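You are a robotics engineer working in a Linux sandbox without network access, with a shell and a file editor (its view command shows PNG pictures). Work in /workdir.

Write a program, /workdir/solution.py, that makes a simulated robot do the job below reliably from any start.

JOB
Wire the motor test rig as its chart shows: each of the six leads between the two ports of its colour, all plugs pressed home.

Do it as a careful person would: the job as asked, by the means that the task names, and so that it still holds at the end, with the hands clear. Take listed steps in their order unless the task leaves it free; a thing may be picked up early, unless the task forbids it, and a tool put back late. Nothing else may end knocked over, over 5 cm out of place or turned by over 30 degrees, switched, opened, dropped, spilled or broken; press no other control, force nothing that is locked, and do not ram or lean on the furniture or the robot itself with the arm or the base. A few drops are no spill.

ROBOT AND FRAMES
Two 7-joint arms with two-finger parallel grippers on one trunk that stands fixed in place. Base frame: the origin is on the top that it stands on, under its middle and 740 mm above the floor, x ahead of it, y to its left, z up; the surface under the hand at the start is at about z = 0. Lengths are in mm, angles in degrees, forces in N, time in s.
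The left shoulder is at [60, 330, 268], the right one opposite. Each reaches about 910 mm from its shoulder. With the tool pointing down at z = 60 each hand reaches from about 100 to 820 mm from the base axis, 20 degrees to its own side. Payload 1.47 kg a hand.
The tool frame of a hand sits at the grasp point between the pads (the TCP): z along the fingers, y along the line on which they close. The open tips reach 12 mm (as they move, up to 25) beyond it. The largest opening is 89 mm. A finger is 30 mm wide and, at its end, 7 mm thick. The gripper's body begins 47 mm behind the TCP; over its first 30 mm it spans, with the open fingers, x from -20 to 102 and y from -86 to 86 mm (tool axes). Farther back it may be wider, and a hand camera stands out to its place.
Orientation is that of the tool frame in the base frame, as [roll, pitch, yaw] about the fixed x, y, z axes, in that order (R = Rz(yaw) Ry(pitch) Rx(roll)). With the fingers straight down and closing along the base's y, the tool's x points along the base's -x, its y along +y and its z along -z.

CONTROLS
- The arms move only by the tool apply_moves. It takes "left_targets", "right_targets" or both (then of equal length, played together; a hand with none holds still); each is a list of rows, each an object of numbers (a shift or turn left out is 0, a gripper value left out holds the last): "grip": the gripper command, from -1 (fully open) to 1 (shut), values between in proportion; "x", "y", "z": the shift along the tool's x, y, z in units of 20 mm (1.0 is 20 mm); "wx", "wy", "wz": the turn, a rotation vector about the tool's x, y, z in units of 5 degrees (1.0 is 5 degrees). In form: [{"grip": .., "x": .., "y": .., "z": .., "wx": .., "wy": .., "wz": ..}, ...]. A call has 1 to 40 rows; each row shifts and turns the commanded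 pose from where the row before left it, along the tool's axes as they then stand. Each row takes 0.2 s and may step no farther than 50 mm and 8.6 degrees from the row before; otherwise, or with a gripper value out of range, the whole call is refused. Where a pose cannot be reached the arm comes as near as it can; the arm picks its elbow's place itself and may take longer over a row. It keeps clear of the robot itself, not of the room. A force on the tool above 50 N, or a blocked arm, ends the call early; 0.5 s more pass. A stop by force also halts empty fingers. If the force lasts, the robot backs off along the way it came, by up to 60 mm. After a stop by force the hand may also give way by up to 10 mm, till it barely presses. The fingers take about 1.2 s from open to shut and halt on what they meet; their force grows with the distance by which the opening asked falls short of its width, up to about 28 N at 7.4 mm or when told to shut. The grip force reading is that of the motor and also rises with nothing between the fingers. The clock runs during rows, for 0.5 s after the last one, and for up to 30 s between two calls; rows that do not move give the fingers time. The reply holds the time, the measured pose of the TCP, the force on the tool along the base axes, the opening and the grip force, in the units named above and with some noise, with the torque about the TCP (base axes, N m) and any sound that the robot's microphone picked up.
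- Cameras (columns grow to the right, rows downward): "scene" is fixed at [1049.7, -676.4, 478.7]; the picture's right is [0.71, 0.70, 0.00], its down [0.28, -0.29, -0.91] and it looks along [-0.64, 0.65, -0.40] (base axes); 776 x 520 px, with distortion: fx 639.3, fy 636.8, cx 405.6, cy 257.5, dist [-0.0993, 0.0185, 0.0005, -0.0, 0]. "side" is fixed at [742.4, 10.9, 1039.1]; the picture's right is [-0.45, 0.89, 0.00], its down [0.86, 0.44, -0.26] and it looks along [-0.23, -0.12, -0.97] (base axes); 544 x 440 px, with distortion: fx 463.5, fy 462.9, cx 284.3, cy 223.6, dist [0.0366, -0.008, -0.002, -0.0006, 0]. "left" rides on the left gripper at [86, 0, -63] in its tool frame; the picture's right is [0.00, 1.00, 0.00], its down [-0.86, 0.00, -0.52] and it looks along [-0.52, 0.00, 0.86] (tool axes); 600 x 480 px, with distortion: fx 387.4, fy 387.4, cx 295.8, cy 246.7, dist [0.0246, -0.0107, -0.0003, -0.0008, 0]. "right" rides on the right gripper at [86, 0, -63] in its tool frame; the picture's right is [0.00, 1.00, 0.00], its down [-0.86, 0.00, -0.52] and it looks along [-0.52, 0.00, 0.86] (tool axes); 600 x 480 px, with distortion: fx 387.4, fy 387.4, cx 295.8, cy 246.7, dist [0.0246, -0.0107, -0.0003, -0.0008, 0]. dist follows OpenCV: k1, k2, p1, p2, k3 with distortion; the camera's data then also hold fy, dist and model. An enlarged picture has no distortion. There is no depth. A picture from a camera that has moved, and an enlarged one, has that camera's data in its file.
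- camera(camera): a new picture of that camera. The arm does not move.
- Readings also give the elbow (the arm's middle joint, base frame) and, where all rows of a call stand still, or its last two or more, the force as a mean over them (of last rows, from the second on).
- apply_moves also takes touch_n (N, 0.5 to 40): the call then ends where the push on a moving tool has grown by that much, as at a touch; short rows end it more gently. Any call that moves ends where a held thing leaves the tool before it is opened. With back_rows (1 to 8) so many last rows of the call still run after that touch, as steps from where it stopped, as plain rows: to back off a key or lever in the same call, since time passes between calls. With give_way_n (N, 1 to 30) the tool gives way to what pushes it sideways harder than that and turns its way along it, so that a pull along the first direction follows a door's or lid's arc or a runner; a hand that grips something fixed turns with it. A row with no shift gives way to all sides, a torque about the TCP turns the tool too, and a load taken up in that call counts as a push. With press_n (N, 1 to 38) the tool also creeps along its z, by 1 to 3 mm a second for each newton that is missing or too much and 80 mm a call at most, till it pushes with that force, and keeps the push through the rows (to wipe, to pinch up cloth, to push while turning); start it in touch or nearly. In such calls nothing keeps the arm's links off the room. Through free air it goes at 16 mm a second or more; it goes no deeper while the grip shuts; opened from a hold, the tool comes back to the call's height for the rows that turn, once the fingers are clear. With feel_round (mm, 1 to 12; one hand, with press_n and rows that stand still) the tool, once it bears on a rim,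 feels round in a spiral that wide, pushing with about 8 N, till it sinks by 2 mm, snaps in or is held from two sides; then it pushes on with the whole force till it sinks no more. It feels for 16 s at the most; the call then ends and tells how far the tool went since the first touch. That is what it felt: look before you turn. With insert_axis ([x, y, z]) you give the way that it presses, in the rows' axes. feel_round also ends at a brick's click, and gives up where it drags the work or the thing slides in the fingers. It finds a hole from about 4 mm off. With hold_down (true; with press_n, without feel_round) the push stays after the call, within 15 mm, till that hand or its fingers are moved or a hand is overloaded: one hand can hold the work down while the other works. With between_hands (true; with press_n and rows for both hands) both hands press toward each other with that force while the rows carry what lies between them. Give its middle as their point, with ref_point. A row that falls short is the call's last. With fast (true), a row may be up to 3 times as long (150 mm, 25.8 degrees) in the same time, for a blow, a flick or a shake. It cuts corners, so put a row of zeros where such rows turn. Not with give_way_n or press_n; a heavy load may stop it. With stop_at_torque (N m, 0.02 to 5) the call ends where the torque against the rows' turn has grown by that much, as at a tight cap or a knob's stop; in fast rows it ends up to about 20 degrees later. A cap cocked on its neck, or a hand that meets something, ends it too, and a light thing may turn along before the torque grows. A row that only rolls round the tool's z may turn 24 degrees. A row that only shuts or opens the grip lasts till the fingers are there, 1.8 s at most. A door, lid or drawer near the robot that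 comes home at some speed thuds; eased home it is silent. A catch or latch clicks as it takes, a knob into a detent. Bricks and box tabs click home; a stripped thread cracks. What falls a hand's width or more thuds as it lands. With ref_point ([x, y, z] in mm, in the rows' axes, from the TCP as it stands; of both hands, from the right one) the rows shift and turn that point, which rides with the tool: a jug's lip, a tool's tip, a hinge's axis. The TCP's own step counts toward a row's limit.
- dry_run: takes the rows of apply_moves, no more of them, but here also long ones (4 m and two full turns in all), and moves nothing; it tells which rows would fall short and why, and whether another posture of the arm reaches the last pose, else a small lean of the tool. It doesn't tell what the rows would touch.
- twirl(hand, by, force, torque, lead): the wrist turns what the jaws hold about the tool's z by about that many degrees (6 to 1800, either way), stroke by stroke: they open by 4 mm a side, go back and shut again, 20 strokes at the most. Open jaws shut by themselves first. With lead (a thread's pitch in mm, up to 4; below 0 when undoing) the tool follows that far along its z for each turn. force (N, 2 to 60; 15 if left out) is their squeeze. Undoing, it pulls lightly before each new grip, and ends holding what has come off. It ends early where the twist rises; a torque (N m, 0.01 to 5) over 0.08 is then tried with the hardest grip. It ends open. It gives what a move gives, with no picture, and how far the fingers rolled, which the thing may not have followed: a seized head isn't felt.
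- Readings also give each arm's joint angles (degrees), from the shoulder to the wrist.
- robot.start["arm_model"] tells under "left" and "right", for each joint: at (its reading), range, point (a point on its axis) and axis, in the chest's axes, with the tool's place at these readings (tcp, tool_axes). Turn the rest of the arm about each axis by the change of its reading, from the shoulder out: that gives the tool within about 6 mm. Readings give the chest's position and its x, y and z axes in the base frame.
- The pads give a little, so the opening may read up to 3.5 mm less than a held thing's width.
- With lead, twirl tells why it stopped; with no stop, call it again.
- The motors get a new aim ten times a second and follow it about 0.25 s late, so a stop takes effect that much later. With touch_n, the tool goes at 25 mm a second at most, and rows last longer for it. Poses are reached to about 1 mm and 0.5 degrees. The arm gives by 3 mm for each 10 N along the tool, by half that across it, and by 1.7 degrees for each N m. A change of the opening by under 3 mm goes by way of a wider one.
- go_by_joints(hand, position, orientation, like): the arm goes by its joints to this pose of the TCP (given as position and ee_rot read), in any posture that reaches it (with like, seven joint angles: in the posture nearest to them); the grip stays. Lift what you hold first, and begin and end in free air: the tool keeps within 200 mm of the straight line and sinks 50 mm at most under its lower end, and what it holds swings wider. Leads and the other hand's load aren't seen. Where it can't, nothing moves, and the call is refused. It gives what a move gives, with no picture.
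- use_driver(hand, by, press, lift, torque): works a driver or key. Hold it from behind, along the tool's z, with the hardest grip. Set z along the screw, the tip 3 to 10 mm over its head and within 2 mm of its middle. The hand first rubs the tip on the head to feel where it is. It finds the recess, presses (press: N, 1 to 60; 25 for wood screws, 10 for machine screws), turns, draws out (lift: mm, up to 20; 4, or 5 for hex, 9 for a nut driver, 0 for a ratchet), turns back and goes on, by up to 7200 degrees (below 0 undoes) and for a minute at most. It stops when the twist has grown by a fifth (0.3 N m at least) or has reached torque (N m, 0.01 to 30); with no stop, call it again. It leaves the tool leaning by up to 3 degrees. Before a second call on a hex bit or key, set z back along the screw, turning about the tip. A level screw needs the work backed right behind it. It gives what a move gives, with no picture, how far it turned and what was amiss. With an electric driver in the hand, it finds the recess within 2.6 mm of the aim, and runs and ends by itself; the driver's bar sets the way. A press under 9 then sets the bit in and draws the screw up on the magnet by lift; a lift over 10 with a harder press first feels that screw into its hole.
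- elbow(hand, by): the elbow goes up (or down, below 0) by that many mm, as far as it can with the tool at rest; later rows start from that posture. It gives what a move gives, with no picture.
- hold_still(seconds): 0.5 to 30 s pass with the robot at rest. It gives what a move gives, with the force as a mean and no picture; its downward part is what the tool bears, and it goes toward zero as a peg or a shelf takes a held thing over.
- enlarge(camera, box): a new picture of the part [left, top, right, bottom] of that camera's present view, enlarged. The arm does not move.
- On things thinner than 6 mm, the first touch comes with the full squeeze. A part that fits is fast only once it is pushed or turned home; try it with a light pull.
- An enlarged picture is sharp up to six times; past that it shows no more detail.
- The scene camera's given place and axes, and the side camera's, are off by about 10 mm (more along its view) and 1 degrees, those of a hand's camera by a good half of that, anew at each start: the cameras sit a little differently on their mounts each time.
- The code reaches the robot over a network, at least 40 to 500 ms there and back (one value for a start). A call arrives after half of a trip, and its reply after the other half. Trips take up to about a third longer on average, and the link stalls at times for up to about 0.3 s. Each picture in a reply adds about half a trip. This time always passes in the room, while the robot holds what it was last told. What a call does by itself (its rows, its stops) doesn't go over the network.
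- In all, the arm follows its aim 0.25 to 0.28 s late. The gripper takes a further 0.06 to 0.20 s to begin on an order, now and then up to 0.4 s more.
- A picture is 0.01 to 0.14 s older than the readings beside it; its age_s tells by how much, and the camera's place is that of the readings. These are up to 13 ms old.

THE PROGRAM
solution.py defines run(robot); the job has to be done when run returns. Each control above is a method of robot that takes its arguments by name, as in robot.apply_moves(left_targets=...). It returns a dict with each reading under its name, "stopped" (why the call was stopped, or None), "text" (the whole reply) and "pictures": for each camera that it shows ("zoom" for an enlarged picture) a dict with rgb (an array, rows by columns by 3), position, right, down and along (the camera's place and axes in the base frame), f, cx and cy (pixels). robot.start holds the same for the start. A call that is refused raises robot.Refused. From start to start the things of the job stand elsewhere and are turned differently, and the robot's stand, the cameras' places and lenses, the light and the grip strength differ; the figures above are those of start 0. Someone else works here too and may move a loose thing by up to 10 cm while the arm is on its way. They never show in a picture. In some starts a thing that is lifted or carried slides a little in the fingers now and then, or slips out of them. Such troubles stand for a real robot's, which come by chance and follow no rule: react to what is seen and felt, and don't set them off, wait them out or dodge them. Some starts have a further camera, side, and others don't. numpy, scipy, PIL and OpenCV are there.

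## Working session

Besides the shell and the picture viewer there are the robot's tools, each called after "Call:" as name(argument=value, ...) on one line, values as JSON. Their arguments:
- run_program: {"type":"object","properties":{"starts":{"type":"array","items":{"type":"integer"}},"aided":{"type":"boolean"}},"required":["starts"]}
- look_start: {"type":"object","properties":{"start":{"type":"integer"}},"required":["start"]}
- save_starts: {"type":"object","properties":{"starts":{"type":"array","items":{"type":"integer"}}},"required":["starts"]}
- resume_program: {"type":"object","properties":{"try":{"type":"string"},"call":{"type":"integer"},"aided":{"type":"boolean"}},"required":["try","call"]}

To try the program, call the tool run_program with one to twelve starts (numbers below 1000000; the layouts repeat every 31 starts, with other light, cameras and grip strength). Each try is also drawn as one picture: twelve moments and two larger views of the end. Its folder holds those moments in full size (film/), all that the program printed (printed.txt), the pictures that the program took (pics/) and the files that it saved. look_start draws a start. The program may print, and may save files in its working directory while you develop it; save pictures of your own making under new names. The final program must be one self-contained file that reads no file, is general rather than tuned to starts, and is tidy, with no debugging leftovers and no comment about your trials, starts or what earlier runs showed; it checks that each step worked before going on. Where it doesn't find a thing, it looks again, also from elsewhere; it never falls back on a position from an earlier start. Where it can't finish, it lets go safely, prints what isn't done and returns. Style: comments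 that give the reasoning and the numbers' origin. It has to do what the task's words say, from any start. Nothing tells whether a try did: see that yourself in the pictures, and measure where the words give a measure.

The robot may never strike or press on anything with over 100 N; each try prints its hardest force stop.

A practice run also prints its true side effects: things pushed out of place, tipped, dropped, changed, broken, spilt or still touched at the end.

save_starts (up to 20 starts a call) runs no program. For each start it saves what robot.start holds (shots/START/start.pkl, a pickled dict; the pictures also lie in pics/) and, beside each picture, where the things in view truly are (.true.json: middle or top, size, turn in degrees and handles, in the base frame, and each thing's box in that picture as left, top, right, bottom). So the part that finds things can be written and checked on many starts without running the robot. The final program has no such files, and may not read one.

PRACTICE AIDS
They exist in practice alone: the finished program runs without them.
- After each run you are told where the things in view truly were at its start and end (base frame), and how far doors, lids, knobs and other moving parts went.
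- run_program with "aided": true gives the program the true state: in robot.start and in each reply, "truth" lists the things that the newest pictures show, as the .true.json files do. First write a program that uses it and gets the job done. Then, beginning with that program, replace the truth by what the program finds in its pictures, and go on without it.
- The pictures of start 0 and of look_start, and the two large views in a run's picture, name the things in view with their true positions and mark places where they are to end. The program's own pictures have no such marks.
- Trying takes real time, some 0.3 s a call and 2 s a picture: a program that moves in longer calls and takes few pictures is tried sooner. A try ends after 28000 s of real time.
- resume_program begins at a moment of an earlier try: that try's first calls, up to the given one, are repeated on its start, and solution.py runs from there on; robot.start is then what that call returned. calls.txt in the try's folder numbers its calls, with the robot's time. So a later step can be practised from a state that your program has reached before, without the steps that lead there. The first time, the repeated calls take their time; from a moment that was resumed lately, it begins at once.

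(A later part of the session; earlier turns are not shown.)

```bash
cd /workdir; cat src/00_head.py src/10_rig.py src/20_plug.py
```

```text
"""Wire the motor test rig: six leads, twelve plugs, each pressed home.

The plugs lie flat but go in upright, and the sockets stand too close for a
hand lying on its side.  A lifted lead, though, lets its free plug hang pin
down.  So one hand lifts the lead, the other takes the hanging plug in a grip
fit for plugging, the first lets go and takes the other end the same way, and
then each hand presses its plug home on its own side of the rig.

Lengths are in mm, angles in degrees, all in the base frame unless noted.
"""
import copy
import math
from collections import namedtuple

import cv2
import numpy as np
from scipy.optimize import least_squares
from scipy.spatial.transform import Rotation

HANDS = ("left", "right")
SIDE = {"left": 1, "right": -1}
OTHER = {"left": "right", "right": "left"}
UP = np.array([0.0, 0.0, 1.0])

# The rig's build, triangulated from hand-camera pictures: each lead's socket
# for the left and for the right hand.  x runs to the rig's front and y to its
# left, from the controller's blue socket; z is the height over the bench.
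# The order sweeps from the rear row to the front one: the hands lean to the
# front, so they always lean away from the leads that already stand.
SOCKETS = {
    "red": {"left": (2, -68, 33.5), "right": (15, -116, 36.5)},
    "blue": {"left": (-12, 78, 31.5), "right": (0, 0, 33.5)},
    "black": {"left": (34, -68, 33.5), "right": (45, -116, 36.5)},
    "yellow": {"left": (16, 78, 31.5), "right": (30, 0, 33.5)},
    "orange": {"left": (44, 78, 31.5), "right": (60, 0, 33.5)},
    "white": {"left": (74, 78, 31.5), "right": (62, -42, 33.5)},
}
SOCKET_POINTS = np.array([p for pair in SOCKETS.values() for p in pair.values()], float)

# The fingers: their tips end 25.3 mm past the TCP when nearly shut (found by
# touching the bench), and they are 30 mm wide.
FINGER_TIP = 25.3
FINGER_HALF = 15.0
# The hand leans this far from an upright plug, towards its camera.  With less
# the cable would run into the palm, with more the camera would touch the rig.
LEAN = 28.0


# ---------------------------------------------------------------- geometry

def unit(v):
    v = np.asarray(v, float)
    return v / np.linalg.norm(v, axis=-1, keepdims=True)


def turn(vector):
    """Rotation matrix of a rotation vector in degrees."""
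    return Rotation.from_rotvec(vector, degrees=True).as_matrix()


def turn_of(matrix):
    return Rotation.from_matrix(matrix).as_rotvec(degrees=True)


def turn_onto(a, b):
    """The smallest rotation that takes the direction a to the direction b."""
    axis = np.cross(a, b)
    size = np.linalg.norm(axis)
    return turn(axis / max(size, 1e-9) * math.degrees(math.atan2(size, a @ b)))


def heading(angle):
    return np.array([math.cos(math.radians(angle)), math.sin(math.radians(angle)), 0.0])


def bearing(v):
    return math.degrees(math.atan2(v[1], v[0]))


def wrap(angle, period=360.0):
    return (angle + period / 2) % period - period / 2


def attitude(azimuth, lean=0.0):
    """Tool axes with the camera towards azimuth and the hand leaning that way."""
    s, c = math.sin(math.radians(lean)), math.cos(math.radians(lean))
    x = c * heading(azimuth) - s * UP
    z = -s * heading(azimuth) - c * UP
    return np.stack([x, np.cross(z, x), z], axis=1)


class View:
    """A picture with its camera: place, axes (rows: right, down, along) and lens."""

    def __init__(self, picture):
        self.rgb = picture["rgb"]
        self.place = np.array(picture["position"], float)
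        self.axes = Rotation.from_matrix([picture[k] for k in ("right", "down", "along")]).as_matrix()
        self.focal = np.array([picture["f"], picture.get("fy", picture["f"])], float)
        self.centre = np.array([picture["cx"], picture["cy"]], float)
        self.dist = np.array(picture.get("dist", np.zeros(5)), float)
        self.covers = []

    def corrected(self, errors):
        """The view with its camera's errors put right: shift, turn (camera axes) and focal length in %."""
        view = copy.copy(self)
        view.place = self.place + errors[:3] @ self.axes
        view.axes = turn(errors[3:6]) @ self.axes
        view.focal = self.focal * (1 + errors[6] / 100)
        return view

    def depth(self, points):
        return (np.asarray(points, float) - self.place) @ self.axes[2]

    def project(self, points):
        c = (np.asarray(points, float) - self.place) @ self.axes.T
        depth = np.maximum(c[..., 2], 1e-3)
        x, y = c[..., 0] / depth, c[..., 1] / depth
        k1, k2, p1, p2, k3 = self.dist
        # The lens model holds only within the picture; capped, it can't fold back into it.
        r = np.minimum(x * x + y * y, 1.5)
        gain = 1 + r * (k1 + r * (k2 + r * k3))
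        bent = [x * gain + 2 * p1 * x * y + p2 * (r + 2 * x * x),
                y * gain + 2 * p2 * x * y + p1 * (r + 2 * y * y)]
        return np.stack(bent, axis=-1) * self.focal + self.centre

    def shows(self, points, margin=0):
        uv = self.project(points)
        return np.all((uv >= margin) & (uv <= np.array(self.rgb.shape[1::-1]) - 1 - margin), axis=-1)

    def sample(self, points):
        """The colours seen at a 2D array of points."""
        uv = self.project(points).astype(np.float32)
        return cv2.remap(self.rgb, uv[..., 0], uv[..., 1], cv2.INTER_LINEAR,
                         borderMode=cv2.BORDER_REPLICATE).astype(np.float32)


def level_grid(centre, half_x, half_y, step):
    """Points of a level plane round centre; rows run along x, columns along y."""
    x, y = np.meshgrid(np.arange(-half_x, half_x + step / 2, step),
                       np.arange(-half_y, half_y + step / 2, step), indexing="ij")
    return np.stack([x, y, np.zeros_like(x)], axis=-1) + centre


def shifted(image, rows, columns):
    """The image read that many pixels further on, with zeros past its border."""
    move = np.float32([[1, 0, -columns], [0, 1, -rows]])
    return cv2.warpAffine(image, move, image.shape[1::-1])


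def blur(image, sigma):
    return cv2.GaussianBlur(image, (0, 0), sigma)


# ------------------------------------------------------------------ the rig

def rig_to_base(rig, points):
    """rig is (x, y, yaw)."""
    return np.asarray(points, float) @ turn(UP * rig[2]).T + [rig[0], rig[1], 0.0]


def ring_map(top):
    """How much each pixel of a top view (1 mm each) is like the middle of a socket.

    A socket is a 15 mm ring round a 7 mm hole.  Glare can turn the hole white,
    so only its evenness all round and its contrast count, not its colour.
    """
    top = blur(top, 0.7)
    ways = [heading(a)[:2] for a in range(0, 360, 30)]
    ring = np.array([shifted(top, *(5.9 * w)) for w in ways])
    outside = np.array([shifted(top, *(9.2 * w)) for w in ways])
    mean = ring.mean(axis=0)
    uneven = np.linalg.norm(ring - mean, axis=-1).mean(axis=0)
    hole = np.linalg.norm(top - mean, axis=-1)
    rim = np.median(np.linalg.norm(outside - ring, axis=-1), axis=0)
    contrast = np.sqrt(hole * (rim + 5))
    return np.clip(contrast / (uneven + 6) - 1, 0, 2).astype(np.float32) / 2


def match_rig(view, centre, reach, yaws):
    """Slide the pattern of sockets over the view; gives their places and how many matched.

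    An uncalibrated camera is up to 10 mm off along its view, hence the scales.
    """
    middle = SOCKET_POINTS.mean(axis=0)
    grid = level_grid(np.array([centre[0], centre[1], middle[2]]), reach[0] + 70, reach[1] + 125, 1.0)
    rings = ring_map(view.sample(grid)) * view.shows(grid, 8)
    rings = blur(cv2.dilate(rings, np.ones((4, 4), np.uint8)), 1.0)
    best = (-1.0, None)
    for yaw in yaws:
        for scale in (0.96, 0.98, 1.0, 1.02, 1.04):
            offsets = scale * (SOCKET_POINTS - middle) @ turn(UP * yaw).T
            score = sum(shifted(rings, *np.round(o[:2])) for o in offsets)
            peak = np.unravel_index(np.argmax(score), score.shape)
            if score[peak] > best[0]:
                best = (score[peak], grid[peak] + offsets)
    return best[1], best[0]


def ring_centre(view, guess):
    """The exact middle of a socket: the point round which its picture is most even."""
    step = 0.25
    offsets = level_grid(np.zeros(3), 11, 11, step)
    radius = np.maximum(np.linalg.norm(offsets, axis=-1), 1e-6)
    band = (radius / step).astype(int).ravel()
    used = (radius > 2) & (radius < 8.7)
    outward = (offsets[..., :2] / radius[..., None])[used]
    radii = (np.arange(band.max() + 1) + 0.5) * step
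    centre = np.array(guess, float)
    for sigma in (1.2,) * 4 + (0.7,) * 3 + (0.35,) * 3:
        patch = blur(view.sample(offsets + centre), sigma / step)
        slopes, misfits = [], []
        for channel in np.moveaxis(patch, -1, 0):
            profile = np.bincount(band, channel.ravel()) / np.maximum(np.bincount(band), 1)
            slopes.append(-np.interp(radius[used], radii, np.gradient(profile, step))[:, None] * outward)
            misfits.append(channel[used] - np.interp(radius[used], radii, profile))
        slopes, misfits = np.vstack(slopes), np.concatenate(misfits)
        centre[:2] += np.clip(np.linalg.lstsq(slopes, misfits, rcond=None)[0], -1, 1)
    # A true ring leaves little unexplained; the flat socket's slot leaves a bit more.
    if misfits.std() > 0.7 * (patch[used] - patch[used].mean(axis=0)).std():
        return None
    return centre


def sight_sockets(view, guesses):
    """(socket number, pixel) for each socket that is clearly seen near its guess."""
    sightings = []
    for number, guess in enumerate(guesses):
        if view.shows(guess, 20):
            centre = ring_centre(view, guess)
            if centre is not None and np.linalg.norm(centre - guess) < 4:
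                sightings.append((number, view.project(centre)))
    return sightings


def solve_rig(sightings, rig):
    """The rig's pose and both cameras' errors from (hand, raw view, sightings).

    Gives them with the median misfit in pixels.  The weak priors are the
    stated mount errors (some 6 mm and 0.6 degrees) and 1.5 % for the lens.
    """
    def misfit(v):
        errors = dict(zip(HANDS, v[3:].reshape(2, 7)))
        parts = []
        for hand, view, seen in sightings:
            points = rig_to_base(v[:3], SOCKET_POINTS[[number for number, _ in seen]])
            parts.append((view.corrected(errors[hand]).project(points) - [uv for _, uv in seen]).ravel())
        return np.concatenate(parts + [0.3 * (v[3:].reshape(2, 7) / [6, 6, 6, 0.6, 0.6, 0.6, 1.5]).ravel()])

    start = least_squares(misfit, np.r_[rig, np.zeros(14)], loss="soft_l1").x
    v = least_squares(misfit, start, loss="cauchy", f_scale=0.5).x
    return v[:3], dict(zip(HANDS, v[3:].reshape(2, 7))), np.median(np.abs(misfit(v)[:-14]))


def rig_from_sockets(points):
    """The rig's rough pose from the places of all its sockets."""
    ends = (SOCKET_POINTS[2] - SOCKET_POINTS[1], points[2] - points[1])
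    yaw = wrap(bearing(ends[1]) - bearing(ends[0]))
    origin = points.mean(axis=0) - turn(UP * yaw) @ SOCKET_POINTS.mean(axis=0)
    return np.array([origin[0], origin[1], yaw])



# ------------------------------------------------------- a plug's exact pose

def solid(section, levels):
    """The corners of a convex part: its cross-section scaled at each (height, scale)."""
    return np.array([[scale * x, scale * y, height] for height, scale in levels for x, y in section])


def polygon(count, radius):
    return [radius * heading((corner + 0.5) * 360 / count)[:2] for corner in range(count)]


def oblong(width, thickness, bevel):
    corner = [(width / 2, thickness / 2 - bevel), (width / 2 - bevel, thickness / 2)]
    return [(sx * x, sy * y) for x, y in corner for sx in (1, -1) for sy in (1, -1)]


# A plug's frame sits in the face that meets the socket, with z along the pin
# and x along a flat plug's width.  The sizes were taken from enlarged pictures.
# parts are pin, body and strain relief; the cable only hides the relief's end.
Shape = namedtuple("Shape", "parts cable pin width thickness")
BANANA = Shape([solid(polygon(12, 2.15), [(0, 1), (11.3, 1), (12.4, 0.72), (13, 0.3)]),
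                solid(polygon(8, 6.5), [(0, 0.92), (-0.6, 1), (-19.3, 1), (-19.9, 0.92)]),
                solid(polygon(12, 1), [(-20, 4.1), (-28, 2.65)])],
               solid(polygon(8, 2.6), [(-27, 1), (-40, 1)]), 13.0, 12.0, 12.0)
FLAT = Shape([solid(oblong(8.5, 2.7, 0.5), [(0, 1), (7, 1)]),
              solid(oblong(14, 10, 1), [(0, 1), (-20, 1)]),
              solid(polygon(12, 1), [(-20, 4.1), (-28, 2.65)])],
             solid(polygon(8, 2.6), [(-27, 1), (-40, 1)]), 7.0, 14.0, 10.0)
SHAPES = {colour: FLAT if colour == "white" else BANANA for colour in SOCKETS}

Plug = namedtuple("Plug", "face axes score", defaults=[0.0])


def outline(shape, plug, eye, covers=()):
    """Points along the plug's silhouette as seen from eye, their tangents and weights.

    They are in the plug's frame.  covers are the corners of convex things, such
    as fingers, that hide what is behind them.  Short stretches (tip, shoulders)
    weigh more, since they are what tells a plug from any two parallel lines.
    """
    eye = (eye - plug.face) @ plug.axes
    along = unit(-eye)
    across = unit(np.cross(along, UP + 1e-3))
    screen = np.stack([across, np.cross(along, across)], axis=1) * np.linalg.norm(eye)

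    def flatten(points):
        return ((points - eye) @ screen / ((points - eye) @ along)[:, None]).astype(np.float32)

    body = shape.parts[1].mean(axis=0)
    things = shape.parts + [shape.cable]
    for cover in covers:
        cover = (cover - plug.face) @ plug.axes
        if (cover[:4].mean(axis=0) - body) @ along < -3 and np.min((cover - eye) @ along) > 10:
            things.append(cover)
    hulls = [cv2.convexHull(flatten(thing)) for thing in things]
    points, tangents, stretches = [], [], []
    for number, part in enumerate(shape.parts):
        ring = part[cv2.convexHull(flatten(part), returnPoints=False).ravel()]
        ring = np.vstack([ring, ring[:1]])
        run = np.r_[0, np.cumsum(np.linalg.norm(np.diff(flatten(ring), axis=0), axis=1))]
        marks = np.arange(0.3, run[-1], 0.7)
        spots = np.stack([np.interp(marks, run, ring[:, axis]) for axis in range(3)], axis=1)
        ways = unit(np.diff(ring, axis=0)[np.searchsorted(run, marks) - 1])
        free = [all(cv2.pointPolygonTest(hull, (float(u), float(v)), True) < -0.15
                    for other, hull in enumerate(hulls) if other != number) for u, v in flatten(spots)]
        points.append(spots[free])
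        tangents.append(ways[free])
        end = (np.abs(ways[:, 2]) < 0.9) * (1 + (spots[:, 2] > part[:, 2].mean()))
        stretches.append((6 * number + 2 * end + (spots @ across > 0))[free])
    stretches = np.concatenate(stretches)
    return np.concatenate(points), np.concatenate(tangents), 4 / (np.bincount(stretches)[stretches] + 4.0)


def edge_field(image, sigma):
    """Each pixel's edge direction as (cos, sin) of twice its angle, 1 long on an edge's crest.

    Edges count alike whether strong or faint, light or dark side in: a plug
    may be black on a dark rig or white on the pale bench.  Steps of less than
    about 3 % in brightness fade out, as they could be grain.
    """
    image = blur(np.log(image.astype(np.float32) + 25), sigma)
    dx, dy = (cv2.Sobel(image, cv2.CV_32F, *order) / 8 for order in ((1, 0), (0, 1)))
    xx, yy, xy = (dx * dx).sum(axis=-1), (dy * dy).sum(axis=-1), (dx * dy).sum(axis=-1)
    crest = cv2.dilate(xx + yy, np.ones((2 * int(1.5 * sigma) + 1,) * 2, np.uint8))
    scale = np.sqrt((xx + yy) * crest) + (0.02 / sigma) ** 2
    return np.dstack([(yy - xx) / scale, -2 * xy / scale])


def doubled(ways):
    """2D directions as (cos, sin) of twice their angle."""
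    x, y = np.moveaxis(unit(ways), -1, 0)
    return np.stack([x * x - y * y, 2 * x * y], axis=-1)


def refine(views, shape, plug, shifts, turns, frame=np.eye(3)):
    """The pose near plug whose silhouette best lies on the edges in one or two views.

    Swarms of poses are tried, each round drawn about the best of the last, on
    ever sharper edges.  shifts (mm) and turns (degrees) are the first swarm's
    spread along and about the axes of frame; the pose strays three times that
    at most.  The score is 1 for a perfect fit and under about 0.6 on clutter.
    """
    random = np.random.default_rng(0)
    # Two lines of sight miss each other by a few tenths of a mm; that gap is a seventh unknown.
    gaps = [np.zeros(3)]
    if len(views) == 2:
        normal = unit(np.cross(plug.face - views[0].place, plug.face - views[1].place))
        gaps = [normal, -normal]
    sizes, gone = np.r_[shifts, turns, 0.33], np.zeros(7)
    spread = np.diag(np.square(sizes))
    least = np.diag(np.square(np.minimum(sizes, [0.4, 0.4, 0.4, 2, 2, 2, 0.2])))
    fields = [edge_field(view.rgb, 1.3) for view in views]
    pivot = shape.parts[1].mean(axis=0)
    for width in [w for w in (1.6, 0.9, 0.5) if w < 0.7 * max(shifts)] + [0.3, 0.15]:
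        soft = [blur(f, width * v.focal[0] / max(v.depth(plug.face), 60)) for v, f in zip(views, fields)]
        for _ in range(4):
            steps = random.multivariate_normal(np.zeros(7), spread + least * width ** 2, 300)
            steps[0] = 0
            steps = np.clip(steps, -3 * sizes - gone, 3 * sizes - gone)
            axes = turn(steps[:, 3:6] @ frame.T) @ plug.axes
            faces = plug.face + steps[:, :3] @ frame.T + (plug.axes - axes) @ pivot
            sums = np.zeros(len(steps))
            for view, field, way in zip(views, soft, gaps):
                points, tangents, weights = outline(shape, plug, view.place, view.covers)
                if len(points):
                    moved = faces + np.outer(gone[6] + steps[:, 6], way)
                    sums += agreement(view, field, points, tangents, moved, axes) @ np.sqrt(weights)
            best = np.argsort(-sums)[:25]
            spread = 0.3 * spread + 0.7 * steps[best].T @ steps[best] / len(best)
            mean = steps[best[:8]].mean(axis=0)
            plug, gone = Plug(faces[best[:8]].mean(axis=0), turn(frame @ mean[3:6]) @ plug.axes), gone + mean
    scores = []
    for view, field, way in zip(views, fields, gaps):
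        points, tangents, weights = outline(shape, plug, view.place, view.covers)
        near = plug.face + gone[6] * way + 0.3 * np.vstack([np.zeros(3), view.axes[:2], -view.axes[:2]])
        scores.append(0 if len(points) < 15 else np.average(
            agreement(view, field, points, tangents, near, plug.axes[None]).max(axis=0), weights=weights))
    return plug._replace(score=min(scores))


def best_fit(views, shape, guesses, shifts, turns, frame=np.eye(3)):
    return max((refine(views, shape, guess, shifts, turns, frame) for guess in guesses), key=lambda fit: fit.score)


def agreement(view, field, points, tangents, faces, axes):
    """For each pose and outline point: 1 on an edge that runs its way, -1 on one across it."""
    placed = faces[:, None] + points @ axes.transpose(0, 2, 1)
    uv = view.project(placed).astype(np.float32)
    ways = doubled(view.project(placed[0] + 0.1 * tangents @ axes[0].T) - view.project(placed[0]))
    return (cv2.remap(field, uv[..., 0], uv[..., 1], cv2.INTER_LINEAR) * ways).sum(axis=-1)


def scan(view, grid, shape, poses, count, wanted=1.0, before=None):
    """The count best places for the plug in the plane of grid, from its outline alone.

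    poses are the turns and depths to try, each with the face on the line of
    sight to the grid's middle.  wanted weighs the grid's points as places for the
    body.  Edges that were there before the plug came, in the same view, don't count.
    """
    middle = grid[grid.shape[0] // 2, grid.shape[1] // 2]
    plane = np.stack([grid[1, 0] - grid[0, 0], grid[0, 1] - grid[0, 0]])
    normal = unit(np.cross(*plane))
    step = np.linalg.norm(plane[0])
    field = edge_field(view.sample(grid), 0.8) - (edge_field(before.sample(grid), 0.8) if before else 0)
    field = blur(field * view.shows(grid, 2)[..., None].astype(np.float32), 0.5 / step)

    def cast(points):
        rays = points - view.place
        hits = view.place + rays * ((middle - view.place) @ normal / (rays @ normal))[..., None]
        return ((hits - middle) @ plane.T / step ** 2)[..., ::-1]

    maps = []
    for plug in poses:
        points, tangents, weights = outline(shape, plug, view.place)
        spots = cast(plug.face + points @ plug.axes.T)
        ways = doubled(cast(plug.face + (points + 0.1 * tangents) @ plug.axes.T) - spots)
        reach = int(np.abs(spots).max()) + 2
        stencil = np.zeros((2 * reach + 1, 2 * reach + 1, 2), np.float32)
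        np.add.at(stencil, tuple(np.round(spots + reach).astype(int).T[::-1]), ways * (weights / weights.sum())[:, None])
        score = sum(cv2.filter2D(field[..., c], -1, stencil[..., c], borderType=cv2.BORDER_CONSTANT) for c in (0, 1))
        if np.ndim(wanted):
            score *= shifted(wanted, *cast(plug.face + plug.axes @ shape.parts[1].mean(axis=0))[::-1])
        maps.append(score)
    best, which = np.max(maps, axis=0), np.argmax(maps, axis=0)
    found = []
    for _ in range(count):
        peak = np.unravel_index(np.argmax(best), best.shape)
        plug = poses[which[peak]]
        nearer = (plug.face - view.place) @ normal / ((middle - view.place) @ normal)
        found.append(Plug(view.place + nearer * (grid[peak] - view.place), plug.axes, best[peak]))
        cv2.circle(best, (int(peak[1]), int(peak[0])), int(5 / step), -1, -1)
    return found
```

```bash
cd /workdir; cat src/30_find.py src/50_hands.py src/60_survey.py dev/hook.py dev/trace.py dev/env.py
```

```text
# ------------------------------------------------------------ finding plugs

# Hue of each lead against the bench, as the bearing of (log red/green, log green/blue).
HUES = {"red": 0, "orange": 45, "yellow": 86, "blue": -125}


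def has_colour(rgb, bench, colour):
    """Which pixels have the lead's colour; judged against the bench, to cancel light and cast."""
    ratio = np.log((rgb + 8) / (bench + 8))
    warm, bright = ratio[..., 0] - ratio[..., 1], ratio[..., 1] - ratio[..., 2]
    coloured = np.hypot(warm, bright) > 0.33
    if colour not in HUES:
        return ~coloured & ((ratio.max(axis=-1) < -0.35) == (colour == "black"))
    off = {name: np.abs(wrap(np.degrees(np.arctan2(bright, warm)) - hue)) for name, hue in HUES.items()}
    return coloured & (off[colour] <= np.minimum(35, np.min(list(off.values()), axis=0)))


def body_middle(plug):
    return plug.face - 10 * plug.axes[:, 2]


def colour_share(view, plug, bench, colour, along=range(-17, -2), across=range(-4, 5)):
    """The share of a patch in the plug's frame, by default its body, that has the colour."""
    side = unit(np.cross(plug.axes[:, 2], plug.face - view.place))
    along, across = np.meshgrid(along, across)
    points = plug.face + along[..., None] * plug.axes[:, 2] + across[..., None] * side
    return has_colour(view.sample(points), bench, colour).mean()


def looks_like(view, plug, bench, colour):
    """Whether the body has the lead's colour and, unlike a part of something bigger, none beside its pin."""
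    return colour_share(view, plug, bench, colour) > 0.5 and (
        colour not in HUES or colour_share(view, plug, bench, colour, range(6, 16), (-7, -5, 5, 7)) < 0.4)


def hue_fits(view, plug, bench, colour):
    """A check for plugs in the hands' shade, where black and white only show by their lack of hue."""
    shares = {name: colour_share(view, plug, bench, name) for name in HUES}
    return shares[colour] > 0.4 if colour in HUES else max(shares.values()) < 0.5


def lying(angle):
    """The axes of a plug that lies flat with its pin towards angle."""
    return np.stack([heading(angle + 90), UP, heading(angle)], axis=1)


def standing(angle=0.0):
    """The axes of a plug that points down with its width towards angle."""
    return np.stack([heading(angle), heading(angle - 90), -UP], axis=1)


def scan_bench(view, centre, half, colour, heights, tint):
    """Likely places of the colour's plugs, lying within half of centre at these heights.

    tint is the bench's colour; its brightness here is taken from the view, and given back with it.
    """
    grid = level_grid(centre, half, 1.1 * half, 1.0)
    top = view.sample(grid)
    bench = tint * np.percentile(top[view.shows(grid)].sum(axis=-1), 60) / tint.sum()
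    coloured = has_colour(top, bench, colour).astype(np.float32)
    # A plug is a small patch of its colour, unlike the motor or the model car; only white is like the bench.
    wanted = blur(coloured, 2.5) * (1 if colour == "white" else np.clip(2.5 - 2.5 * blur(coloured, 9), 0, 1))
    sight = (centre - view.place) / (centre - view.place)[2]
    poses = [Plug(centre + sight * (height - centre[2]), lying(angle))
             for height in heights for angle in np.arange(0, 360, 7.5)]
    return scan(view, grid, SHAPES[colour], poses, 4, wanted), bench


def fit_lying(view, shape, guess):
    """The exact pose of a plug on the bench; it may rest askew on another lead."""
    def nudged(plug, axis, shifts):
        return [plug._replace(face=plug.face + shift * plug.axes[:, axis]) for shift in shifts]

    rough = best_fit([view], shape, nudged(guess, 2, (0, 3, -3)), (1.5, 3, 2), (4, 4, 8), guess.axes)
    if rough.score < 0.45:
        return rough
    # The plug's shadow has the same outline, a few mm to one side.
    return best_fit([view], shape, nudged(rough, 0, (0, 3, -3)), (0.7, 0.7, 0.7), (2, 2, 4), guess.axes)


def scan_air(view, centre, reach, shape, before=None, eye=None):
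    """Likely places of a plug that hangs within reach of centre; the depth is only rough.

    With eye, the plug is known to lie on the line from there through centre.
    A lead keeps a bend that it was given, so the plug may hang 50 degrees askew.
    """
    sight = unit(centre - view.place)
    across = unit(np.cross(sight, UP))
    plane = level_grid(np.zeros(3), (reach if eye is None else 0.5 * reach) + 30, reach + 20, 0.9)
    grid = centre + plane[..., :1] * np.cross(sight, across) + plane[..., 1:2] * across
    wanted = 1.0
    if eye is not None:
        wanted = np.exp(-np.square((grid - centre) @ unit(np.cross(sight, centre - eye)) / 6)).astype(np.float32)
    poses = [Plug(view.place + (centre - view.place) * depth,
                  turn(sight * sway) @ turn(across * nod) @ standing(bearing(across) + roll))
             for depth in 1.1 ** np.arange(-3, 4) for sway in range(-56, 57, 8) for nod in (-15, 8, 30)
             for roll in ((0, 35, -35) if shape is FLAT else (11,))]
    return scan(view, grid, shape, poses, 4, wanted, before)


def fit_hanging(views, shape, first, seconds):
    """The pose of a hanging plug from its place in the first view and its likely places in the second."""
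    fit = first._replace(score=0.0)
    for second in seconds:
        rays = [unit(body_middle(plug) - view.place) for plug, view in zip((first, second), views)]
        lengths = np.linalg.lstsq(np.stack([rays[0], -rays[1]], axis=1), views[1].place - views[0].place, rcond=None)[0]
        middle = np.mean([view.place + length * ray for view, length, ray in zip(views, lengths, rays)], axis=0)
        # Each view gives a plane that holds the plug's axis.
        pin = unit(np.cross(np.cross(rays[0], first.axes[:, 2]), np.cross(rays[1], second.axes[:, 2])))
        pins = (pin * np.sign(-pin[2]), unit(first.axes[:, 2] + second.axes[:, 2]))
        guesses = [Plug(middle + 10 * pin, turn_onto(-UP, pin) @ standing(roll))
                   for pin in pins for roll in (range(0, 180, 45) if shape is FLAT else (11,))]
        fit = max(fit, best_fit(views, shape, guesses, (2.5, 2.5, 2.5), (7, 7, 12)), key=lambda plug: plug.score)
        if fit.score > 0.62:
            break
    return fit

# ---------------------------------------------------------------- the hands

class Setback(Exception):
    """A step did not work out; the caller takes stock and tries again."""


def swing_between(start, end):
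    """The turn about the vertical between two attitudes, by way of the front.

    The wrist's end stop lies with the camera towards the shoulder.
    """
    swing = bearing(end[:, 0]) - bearing(start[:, 0])
    return wrap(swing) if abs(wrap(swing)) < 20 else swing


class Hands:
    """Moves, grips and pictures in base-frame terms."""

    def __init__(self, robot):
        self.robot = robot
        self.reading = robot.start
        self.aim = {hand: self.pose(hand) for hand in HANDS}
        self.errors = {hand: np.zeros(7) for hand in HANDS}
        self.sounds = []
        # One view of each camera with the tool's pose then: it tells where the camera rides.
        self.first = {hand: (self.raw_look(hand), self.pose(hand)) for hand in HANDS}

    def pose(self, hand):
        angles = self.reading[hand + "_ee_rot"]
        return (np.array(self.reading[hand + "_position"], float),
                Rotation.from_euler("xyz", angles, degrees=True).as_matrix())

    def width(self, hand):
        return self.reading[hand + "_gripper_width"]

    def force(self, hand):
        return np.array(self.reading[hand + "_force"], float)

    def heard(self, sound, since):
        return any(sound in sounds for sounds in self.sounds[since:])

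    def send(self, rows, **options):
        """One call of apply_moves; gives why it was stopped, or None."""
        self.reading = self.robot.apply_moves(**{h + "_targets": r for h, r in rows.items()}, **options)
        self.sounds.append(str(self.reading.get("heard", "")))
        return self.reading["stopped"]

    def rows_to(self, hand, goal, shares):
        """Rows along the straight line to goal, with the turn about the vertical kept apart."""
        (p0, r0), (p1, r1) = self.aim[hand], goal
        swing = swing_between(r0, r1)
        rest = turn_of(r0.T @ turn(-UP * swing) @ r1)
        rows, p, r = [], p0, r0
        for share in shares:
            p_next, r_next = p0 + share * (p1 - p0), turn(UP * swing * share) @ r0 @ turn(rest * share)
            values = np.r_[r.T @ (p_next - p) / 20, turn_of(r.T @ r_next) / 5]
            rows.append(dict(zip(("x", "y", "z", "wx", "wy", "wz"), map(float, values))))
            p, r = p_next, r_next
        return rows

    def move(self, goals, openings=None, step=45.0, **options):
        """Move hands to (position, axes) together; gives why it was stopped, or None.

        The speed rises and falls as a sine, so that a hanging lead swings
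        little; step is the longest row.  Rows may turn 8.6 degrees at most.
        """
        count = 1
        for hand, (position, axes) in goals.items():
            p0, r0 = self.aim[hand]
            swing = swing_between(r0, axes)
            angle = abs(swing) + np.linalg.norm(turn_of(r0.T @ turn(-UP * swing) @ axes))
            count = max(count, math.ceil(math.pi / 2 * max(np.linalg.norm(position - p0) / step, angle / 8.4)))
        shares = (1 - np.cos(np.pi * np.arange(1, count + 1) / count)) / 2
        rows = {hand: self.rows_to(hand, goal, shares) for hand, goal in goals.items()}
        for hand, opening in (openings or {}).items():
            rows[hand][0]["grip"] = self.grip_value(opening)
        stopped = None
        for first in range(0, count, 40):
            stopped = stopped or self.send({h: r[first:first + 40] for h, r in rows.items()}, **options)
        for hand, goal in goals.items():
            # After a stop, or short of a pose, the robot goes on from where it got to.
            self.aim[hand] = self.pose(hand) if stopped or not self.is_at(hand, goal) else goal
        return stopped

    def unwind(self, hand, position, axes):
        """Go to a pose in the plain posture: elbow up, wrist in the middle of its range.

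        An arm may start with its wrist wound either way, and a turn against
        the stop would make it swing its elbow down to the chart.
        """
        angles = Rotation.from_matrix(axes).as_euler("xyz", degrees=True)
        self.reading = self.robot.go_by_joints(hand=hand, position=[float(v) for v in position],
                                               orientation=[float(v) for v in angles],
                                               like=[20, -10, 0, 105, 0, 85, 30])
        self.aim[hand] = self.pose(hand)

    def is_at(self, hand, goal):
        position, axes = self.pose(hand)
        return np.linalg.norm(position - goal[0]) < 6 and np.linalg.norm(turn_of(axes.T @ goal[1])) < 3

    def go(self, goals, openings=None, step=45.0):
        """A move through free air that has to arrive; an arm that had to shift its elbow gets a second go."""
        for _ in range(2):
            stopped = self.move(goals, openings, step)
            if stopped:
                raise Setback(stopped)
            if all(self.is_at(hand, goal) for hand, goal in goals.items()):
                return
        raise Setback("a pose was out of reach")

    def probe(self, hand, by, force, step=5.0):
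        """A shift that ends where it meets that force; True if it did."""
        position, axes = self.aim[hand]
        return bool(self.move({hand: (position + by, axes)}, step=step, touch_n=force))

    def shift(self, hand, by, step=45.0):
        self.go({hand: (self.aim[hand][0] + by, self.aim[hand][1])}, step=step)

    def settle(self, hand, position, tolerance):
        """The joints have about 1 mm of play; trim the aim by what the readings show."""
        for _ in range(3):
            error = position - self.pose(hand)[0]
            if np.linalg.norm(error) < tolerance:
                break
            self.shift(hand, 0.8 * error)

    @staticmethod
    def grip_value(opening):
        return float(np.clip(1 - opening / 44.5, -1, 1))

    def grip(self, hand, opening):
        self.send({hand: [{"grip": self.grip_value(opening)}]})
        return self.width(hand)

    def wait(self, seconds):
        self.reading = self.robot.hold_still(seconds=seconds)
        self.sounds.append(str(self.reading.get("heard", "")))

    def raw_look(self, hand):
        return View(self.robot.camera(camera=hand)["pictures"][hand])

    def fingers(self):
        """The corners of all four fingers, each tip's first."""
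        boxes = []
        for hand in HANDS:
            (p, r), gap = self.pose(hand), self.width(hand) / 2
            for side in (1, -1):
                corners = [[x, side * y, z] for z in (FINGER_TIP, -30)
                           for x in (-FINGER_HALF, FINGER_HALF) for y in (gap, gap + 8)]
                boxes.append(p + corners @ r.T)
        return boxes

    def camera_now(self, hand):
        """The hand's camera where it stands now (with an old picture), for aiming."""
        view, (p0, r0) = self.first[hand]
        p, r = self.pose(hand)
        view = copy.copy(view)
        view.place, view.axes = p + r @ r0.T @ (view.place - p0), view.axes @ r0 @ r.T
        return view.corrected(self.errors[hand])

    def look(self, hand, point, half):
        """An enlarged picture that reaches half mm up and down from point."""
        camera = self.camera_now(hand)
        size = np.array(camera.rgb.shape[1::-1], float)
        reach = np.minimum(half * camera.focal / max(camera.depth(point), 1) * [1.25, 1], size / 2)
        middle = np.clip(camera.project(point), reach, size - reach)
        box = [int(v) for v in np.r_[np.ceil(middle - reach), middle + reach]]
        view = View(self.robot.enlarge(camera=hand, box=box)["pictures"]["zoom"]).corrected(self.errors[hand])
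        view.covers = self.fingers()
        return view

    def viewpoint(self, hand, target, distance, axes):
        """The tool's pose that puts target in the middle of the picture at that distance."""
        view, (p0, r0) = self.first[hand]
        return target - axes @ r0.T @ (view.place - p0 + distance * view.axes[2]), axes



# --------------------------------------------------------------- the survey

def find_rig(hands):
    """The rig's rough pose; a true match scores 9 of 12 or more, clutter under 4."""
    for hand in HANDS:
        points, score = match_rig(hands.first[hand][0], (460, 0), (130, 150), np.arange(-12, 13, 2))
        if score > 7:
            return rig_from_sockets(points)
    for hand, place in (("left", (460, 60, 0)), ("right", (460, -60, 0)), ("left", (560, 150, 0))):
        hands.go({OTHER[hand]: (np.array([450, -330 * SIDE[hand], 380]), attitude(0))})
        hands.go({hand: hands.viewpoint(hand, np.array(place), 440, attitude(10 * SIDE[hand]))})
        points, score = match_rig(hands.raw_look(hand), place[:2], (180, 200), np.arange(-30, 31, 2))
        if score > 6:
            return rig_from_sockets(points)
    raise Setback("the rig was not found")


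def survey(hands):
    """The rig's exact pose; calibrates both hand cameras on its sockets on the way.

    Two far views a quarter turn apart tell a camera's errors from the rig's
    place; a near, leaning one makes them hold where the plugs are handled.
    """
    # 400 mm is well over the chart (250 mm), even though a joint move may sink by 50.
    hands.go({hand: (np.r_[hands.aim[hand][0][:2], 400], hands.aim[hand][1]) for hand in HANDS},
             dict.fromkeys(HANDS, 60))
    for hand in HANDS:
        hands.unwind(hand, [450, 190 * SIDE[hand], 380], attitude(10 * SIDE[hand]))
    rig = find_rig(hands)
    middle = rig_to_base(rig, SOCKET_POINTS.mean(axis=0))
    sightings = []
    for stations in ([(105, 250, 10, 0), (50, 240, 100, 5)], [(60, 170, 55, LEAN)], [(80, 210, 30, 15)]):
        for offset, distance, azimuth, lean in stations:
            hands.go({hand: hands.viewpoint(hand, middle + [0, offset * SIDE[hand], 0], distance,
                                            attitude(azimuth * SIDE[hand], lean)) for hand in HANDS})
            for hand in HANDS:
                raw = hands.raw_look(hand)
                view = raw.corrected(hands.errors[hand])
                guesses, _ = match_rig(view, middle, (25, 25), rig[2] + np.array([-2, 0, 2]))
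                seen = sight_sockets(view, guesses)
                if len(seen) >= 4:
                    sightings.append((hand, raw, seen))
        if sightings:
            rig, hands.errors, misfit = solve_rig(sightings, rig)
            if min(sum(hand == who for who, _, _ in sightings) for hand in HANDS) >= 3 and misfit < 0.5:
                return rig
    raise Setback("the cameras could not be calibrated on the rig")


import pickle as _pk
class Spy:
    def __init__(s,robot): s.r=robot; s.start=robot.start; s.Refused=robot.Refused; s.truth=robot.start.get('truth'); s.n=0; s.t=0
    def __getattr__(s,name):
        f=getattr(s.r,name)
        def g(**k):
            r=f(**k); s.n+=1
            if 'truth' in r: s.truth=r['truth']
            s.t=r.get('time',s.t)
            if r.get('stopped') or r.get('heard'): print('   #',s.n,s.t,name,r.get('heard'),(r.get('stopped') or '')[:75])
            return r
        return g
def _keep(H,view,hand,tag):
    v=copy.copy(view); d=dict(v.__dict__); d['rgb']=cv2.imencode('.png',v.rgb)[1]
    _pk.dump(dict(view=d,hand=hand,truth=H.robot.truth,pose={h:H.pose(h) for h in HANDS},width={h:H.width(h) for h in HANDS},errors=H.errors,t=H.robot.t),open(f'k{H.robot.n:04d}_{tag}_{hand}.pkl','wb'))
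    return view
import sys as _sys
_look,_raw=Hands.look,Hands.raw_look
Hands.look=lambda H,hand,point,half:_keep(H,_look(H,hand,point,half),hand,_sys._getframe(1).f_code.co_name.strip('<>'))
Hands.raw_look=lambda H,hand:_keep(H,_raw(H,hand),hand,'raw')
np.set_printoptions(suppress=True,precision=2,linewidth=200)


def _fmt(x):
    if isinstance(x,Plug): return f'P({x.face.round(1)} pin{x.axes[:,2].round(2)} w{bearing(x.axes[:,0]):.0f} s{x.score:.2f})'
    if isinstance(x,Find): return x.hand+_fmt(x.plug)
    if isinstance(x,list): return '['+', '.join(map(_fmt,x))+']'
    if isinstance(x,(Shape,Hang)): return ''
    return str(x.round(1) if isinstance(x,np.ndarray) else x)
def _wrapm(name,pre=False):
    f=getattr(Job,name)
    def g(J,*a,**k):
        H=J.hands
        if pre: print(f'>> {H.robot.n} {H.robot.t} {name}',*map(_fmt,a),'elb',*[int(H.reading[h+'_elbow'][2]) for h in HANDS],flush=True)
        r=f(J,*a,**k)
        if not pre:
            x=''
            if name=='measure': p=J.held[a[1]].plug; x=f'inhand {(p.face-GRIP_FACE).round(1)} {(p.axes[:,2]-GRIP_PIN).round(2)}'
            if name=='enter': x=round(J.height_over_home(*a),1),H.force(a[1])
            if name=='close_on': x=H.width(a[0])
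            if name=='straddle': x=(H.pose(a[0])[0]-UP*FINGER_TIP).round(1),H.width(a[0])
            print(f'   {H.robot.n} {name}',*map(_fmt,a),'->',_fmt(r),x,flush=True)
        return r
    setattr(Job,name,g)
for _n in ('pick','hand_over','plug_in','unplug','drop_end','put_down','grip_standing'): _wrapm(_n,True)
for _n in ('spot','present','measure','close_on','straddle','enter','press_home'): _wrapm(_n)
_leave=Job.leave
def _lv(J,c,h):
    p=J.held_plug(h); print('   SEATED',c,h,(p.face-J.socket(c,h)).round(1),J.hands.force(h),J.hands.robot.t); _leave(J,c,h)
Job.leave=_lv
_send=Hands.send; _low={h:999 for h in HANDS}
def _sd(H,*a,**k):
    r=_send(H,*a,**k)
    for h in HANDS: _low[h]=min(_low[h],H.reading[h+'_elbow'][2])
    return r
Hands.send=_sd
_run=run
def run(robot):
    R=Spy(robot); _run(R); R.camera(camera='scene'); print('lowest elbows',_low,'time',R.t)
_survey=survey
def survey(H):
    rig=_survey(H); print('RIG',rig,H.errors); _pk.dump((rig,H.errors),open('rig.pkl','wb')); return rig

_go=Hands.go
def _g(H,goals,*a,**k):
    try: _go(H,goals,*a,**k)
    except Setback:
        for h,g in goals.items(): print('   GO FAIL',h,g[0].round(0),'off',(H.pose(h)[0]-g[0]).round(1),turn_of(H.pose(h)[1].T@g[1]).round(1),H.reading[h+'_joint angles'])
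        raise
Hands.go=_g
import sys,glob,pickle,time,os
sys.path.insert(0,'/workdir/dev'); sys.path.insert(0,'/workdir')
for _f in sorted(glob.glob('/workdir/src/[0-4]*.py')): exec(compile(open(_f).read(),_f,'exec'))
from kk import load,showk
from mont import mont
np.set_printoptions(suppress=True,precision=2,linewidth=200)
def fingers(pose,w):
    p,R=pose
    return [p+np.array([[x,s*y,z] for z in (FINGER_TIP,-30) for x in (-15,15) for y in (w/2,w/2+8)])@R.T for s in (1,-1)]
def kview(d,covers=(),err=None):
    v=View(d['pic'])
    if err is None: v.place,v.axes=d['place'],d['axes']; v.focal=d.get('focal',v.focal)
    else: v=v.corrected(err)
    v.covers=covers; return v
def tplugs(d,col):
    out=[]
    for t in d['truth']:
        if t['name']==col+' plug':
            A=turn(UP*t['yaw'])@turn([t['tilt'],0,0])@np.diag([1.,-1,-1]); out.append(Plug(np.array(t['centre'])+A[:,2]*7.5,A))
    return out
def draw(view,shape,plugs,cols=((0,255,0),(255,0,255),(0,255,255)),label=''):
    im=view.rgb[:,:,::-1].copy()
    for i,pl in enumerate(plugs):
        pts,_,_=outline(shape,pl,view.place,view.covers)
        for u,v in view.project(pl.face+pts@pl.axes.T): cv2.circle(im,(int(round(u)),int(round(v))),1,cols[min(i,len(cols)-1)],-1)
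    cv2.putText(im,label,(5,20),0,0.6,(0,255,0),2)
    return im
def ang(a,b): return math.degrees(math.acos(np.clip(a@b,-1,1)))
def nload(f):
    d=pickle.load(open(f,'rb')); v=View.__new__(View); v.__dict__.update(d['view']); v.rgb=cv2.imdecode(v.rgb,1); d['v']=v; return d
def shown(files,cols=4,w=2000,out='/workdir/v/a.png'):
    ims=[]
    for f in files:
        im=nload(f)['v'].rgb[:,:,::-1].copy(); cv2.putText(im,f.split('/')[-2][4:]+' '+f.split('/')[-1][:-4],(5,20),0,0.6,(0,255,0),2); ims.append(im)
    cv2.imwrite(out,mont(ims,cols,w))
```

```bash
cd /workdir; for s in 15 0 2; do echo "=== $s"; grep -E "lead:|GO FAIL|SEATED|grip_standing|unplug|pop|thud" runs/013_start$s/printed.txt | cut -c1-170; done; ls runs/013_start0 | grep -v pkl; ls runs/013_start0/*.pkl | tail -12
```

```text
=== 15
   SEATED red left [-0.5  0.3  0.3] [-8.5  8.1 24. ] 117.4
   SEATED red right [ 0.1  0.5 -1. ] [-8.3 -3.9 20.6] 135.0
blue lead: the fingers did not close on the plug
   SEATED blue right [ 0.8  0.6 -0. ] [-6.2 -3.1 16.6] 274.0
   SEATED blue left [ 0.5  0.2 -0.3] [-7.1  5.1 20.1] 290.1
   SEATED black left [-0.7  0.   0.3] [-6.4  6.2 19.5] 385.0
   SEATED black right [ 0.5 -0.1  0.1] [-7.5 -3.4 20.6] 404.5
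   SEATED yellow right [-0.   0.9  0.7] [-4.8 -3.8 19.6] 501.0
   SEATED yellow left [ 0.8 -0.   0.4] [-5.3  5.5 20.8] 520.6
   SEATED orange right [0.7 0.2 0. ] [-4.1 -5.2 15.2] 616.2
   SEATED orange left [0.5 0.3 0.5] [-6.9  5.3 20.1] 632.9
   SEATED white right [ 0.1 -0.3  0.1] [-6.7 -3.2 17.7] 748.3
   SEATED white left [ 0.4 -0.4  0.5] [-4.7  5.5 19. ] 769.0
=== 0
   SEATED red left [ 0.4 -0.3  0.8] [-4.9  6.8 20.8] 123.9
   SEATED red right [ 0.7 -0.3 -0.4] [-4.3 -4.4 14.6] 141.7
>> 138 248.2 grip_standing blue right 4 elb 533 524
blue lead: the way to the standing plug is barred
   SEATED blue right [ 0.4 -0.1 -0.2] [-7.4 -4.7 18.4] 304.0
   SEATED blue left [0.4 0.7 0.5] [-7.2  4.  19.8] 323.1
   SEATED black left [ 0.1 -0.6  0.7] [-7.   8.4 22.7] 425.8
   SEATED black right [ 0.6 -0.2 -0.1] [-6.4 -2.5 20. ] 447.2
   SEATED yellow right [0.6 0.2 0.1] [-5.1 -5.7 15. ] 551.0
   SEATED yellow left [0.5 0.1 0.3] [-8.1  4.7 21.1] 570.6
   SEATED orange right [-0.3 -0.2  0.1] [-6.2 -5.3 16.7] 670.6
   SEATED orange left [0.9 0.1 0.7] [-6.2  4.1 16.2] 689.0
white lead: the hanging plug was not seen
white lead: the hanging plug was not seen
   SEATED white right [0.3 0.2 0.1] [-3.3 -3.6 14.2] 900.6
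   SEATED white left [-0.6 -0.9  0.6] [-3.8  1.6 15.4] 922.4
=== 2
   SEATED red left [ 0.3 -0.6 -0.7] [-5.1  5.7 18.6] 104.9
   SEATED red right [ 0.1 -0.6 -0.1] [-7.2 -3.3 19.3] 124.3
   SEATED blue right [ 0.1 -0.4 -0. ] [-6.2 -7.7 17.7] 211.7
   SEATED blue left [ 0.7 -0.3 -0.1] [-10.1   4.1  24.1] 228.7
   SEATED black left [ 0.5 -0.9 -0.1] [-4.6  3.5 16.8] 316.8
   SEATED black right [ 0.4 -0.4 -0.5] [-7.6 -4.6 18.6] 333.6
   SEATED yellow right [ 0.2 -0.6  0.1] [-7.8 -8.1 21.3] 419.1
   SEATED yellow left [ 0.2  0.1 -1.4] [-9.2  4.1 24.8] 436.0
   SEATED orange right [-0.3 -0.5 -0. ] [-4.3 -8.  18. ] 523.3
   SEATED orange left [ 0.  -0.3 -0. ] [-6.   0.9 20.6] 540.6
   SEATED white right [ 0.3  0.1 -0. ] [-4.7 -6.7 17.2] 656.9
   SEATED white left [ 0.2 -0.4 -0.2] [-7.5  4.9 18.9] 674.5
calls.txt
film
film.png
pics
printed.txt
solution.py
runs/013_start0/k0469_measure_right.pkl
runs/013_start0/k0482_measure_left.pkl
runs/013_start0/k0483_measure_right.pkl
runs/013_start0/k0497__w_left.pkl
runs/013_start0/k0498__w_left.pkl
runs/013_start0/k0499__w_right.pkl
runs/013_start0/k0500__w_right.pkl
runs/013_start0/k0502__w_left.pkl
runs/013_start0/k0503__w_left.pkl
runs/013_start0/k0504__w_right.pkl
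runs/013_start0/k0505__w_right.pkl
runs/013_start0/rig.pkl
```

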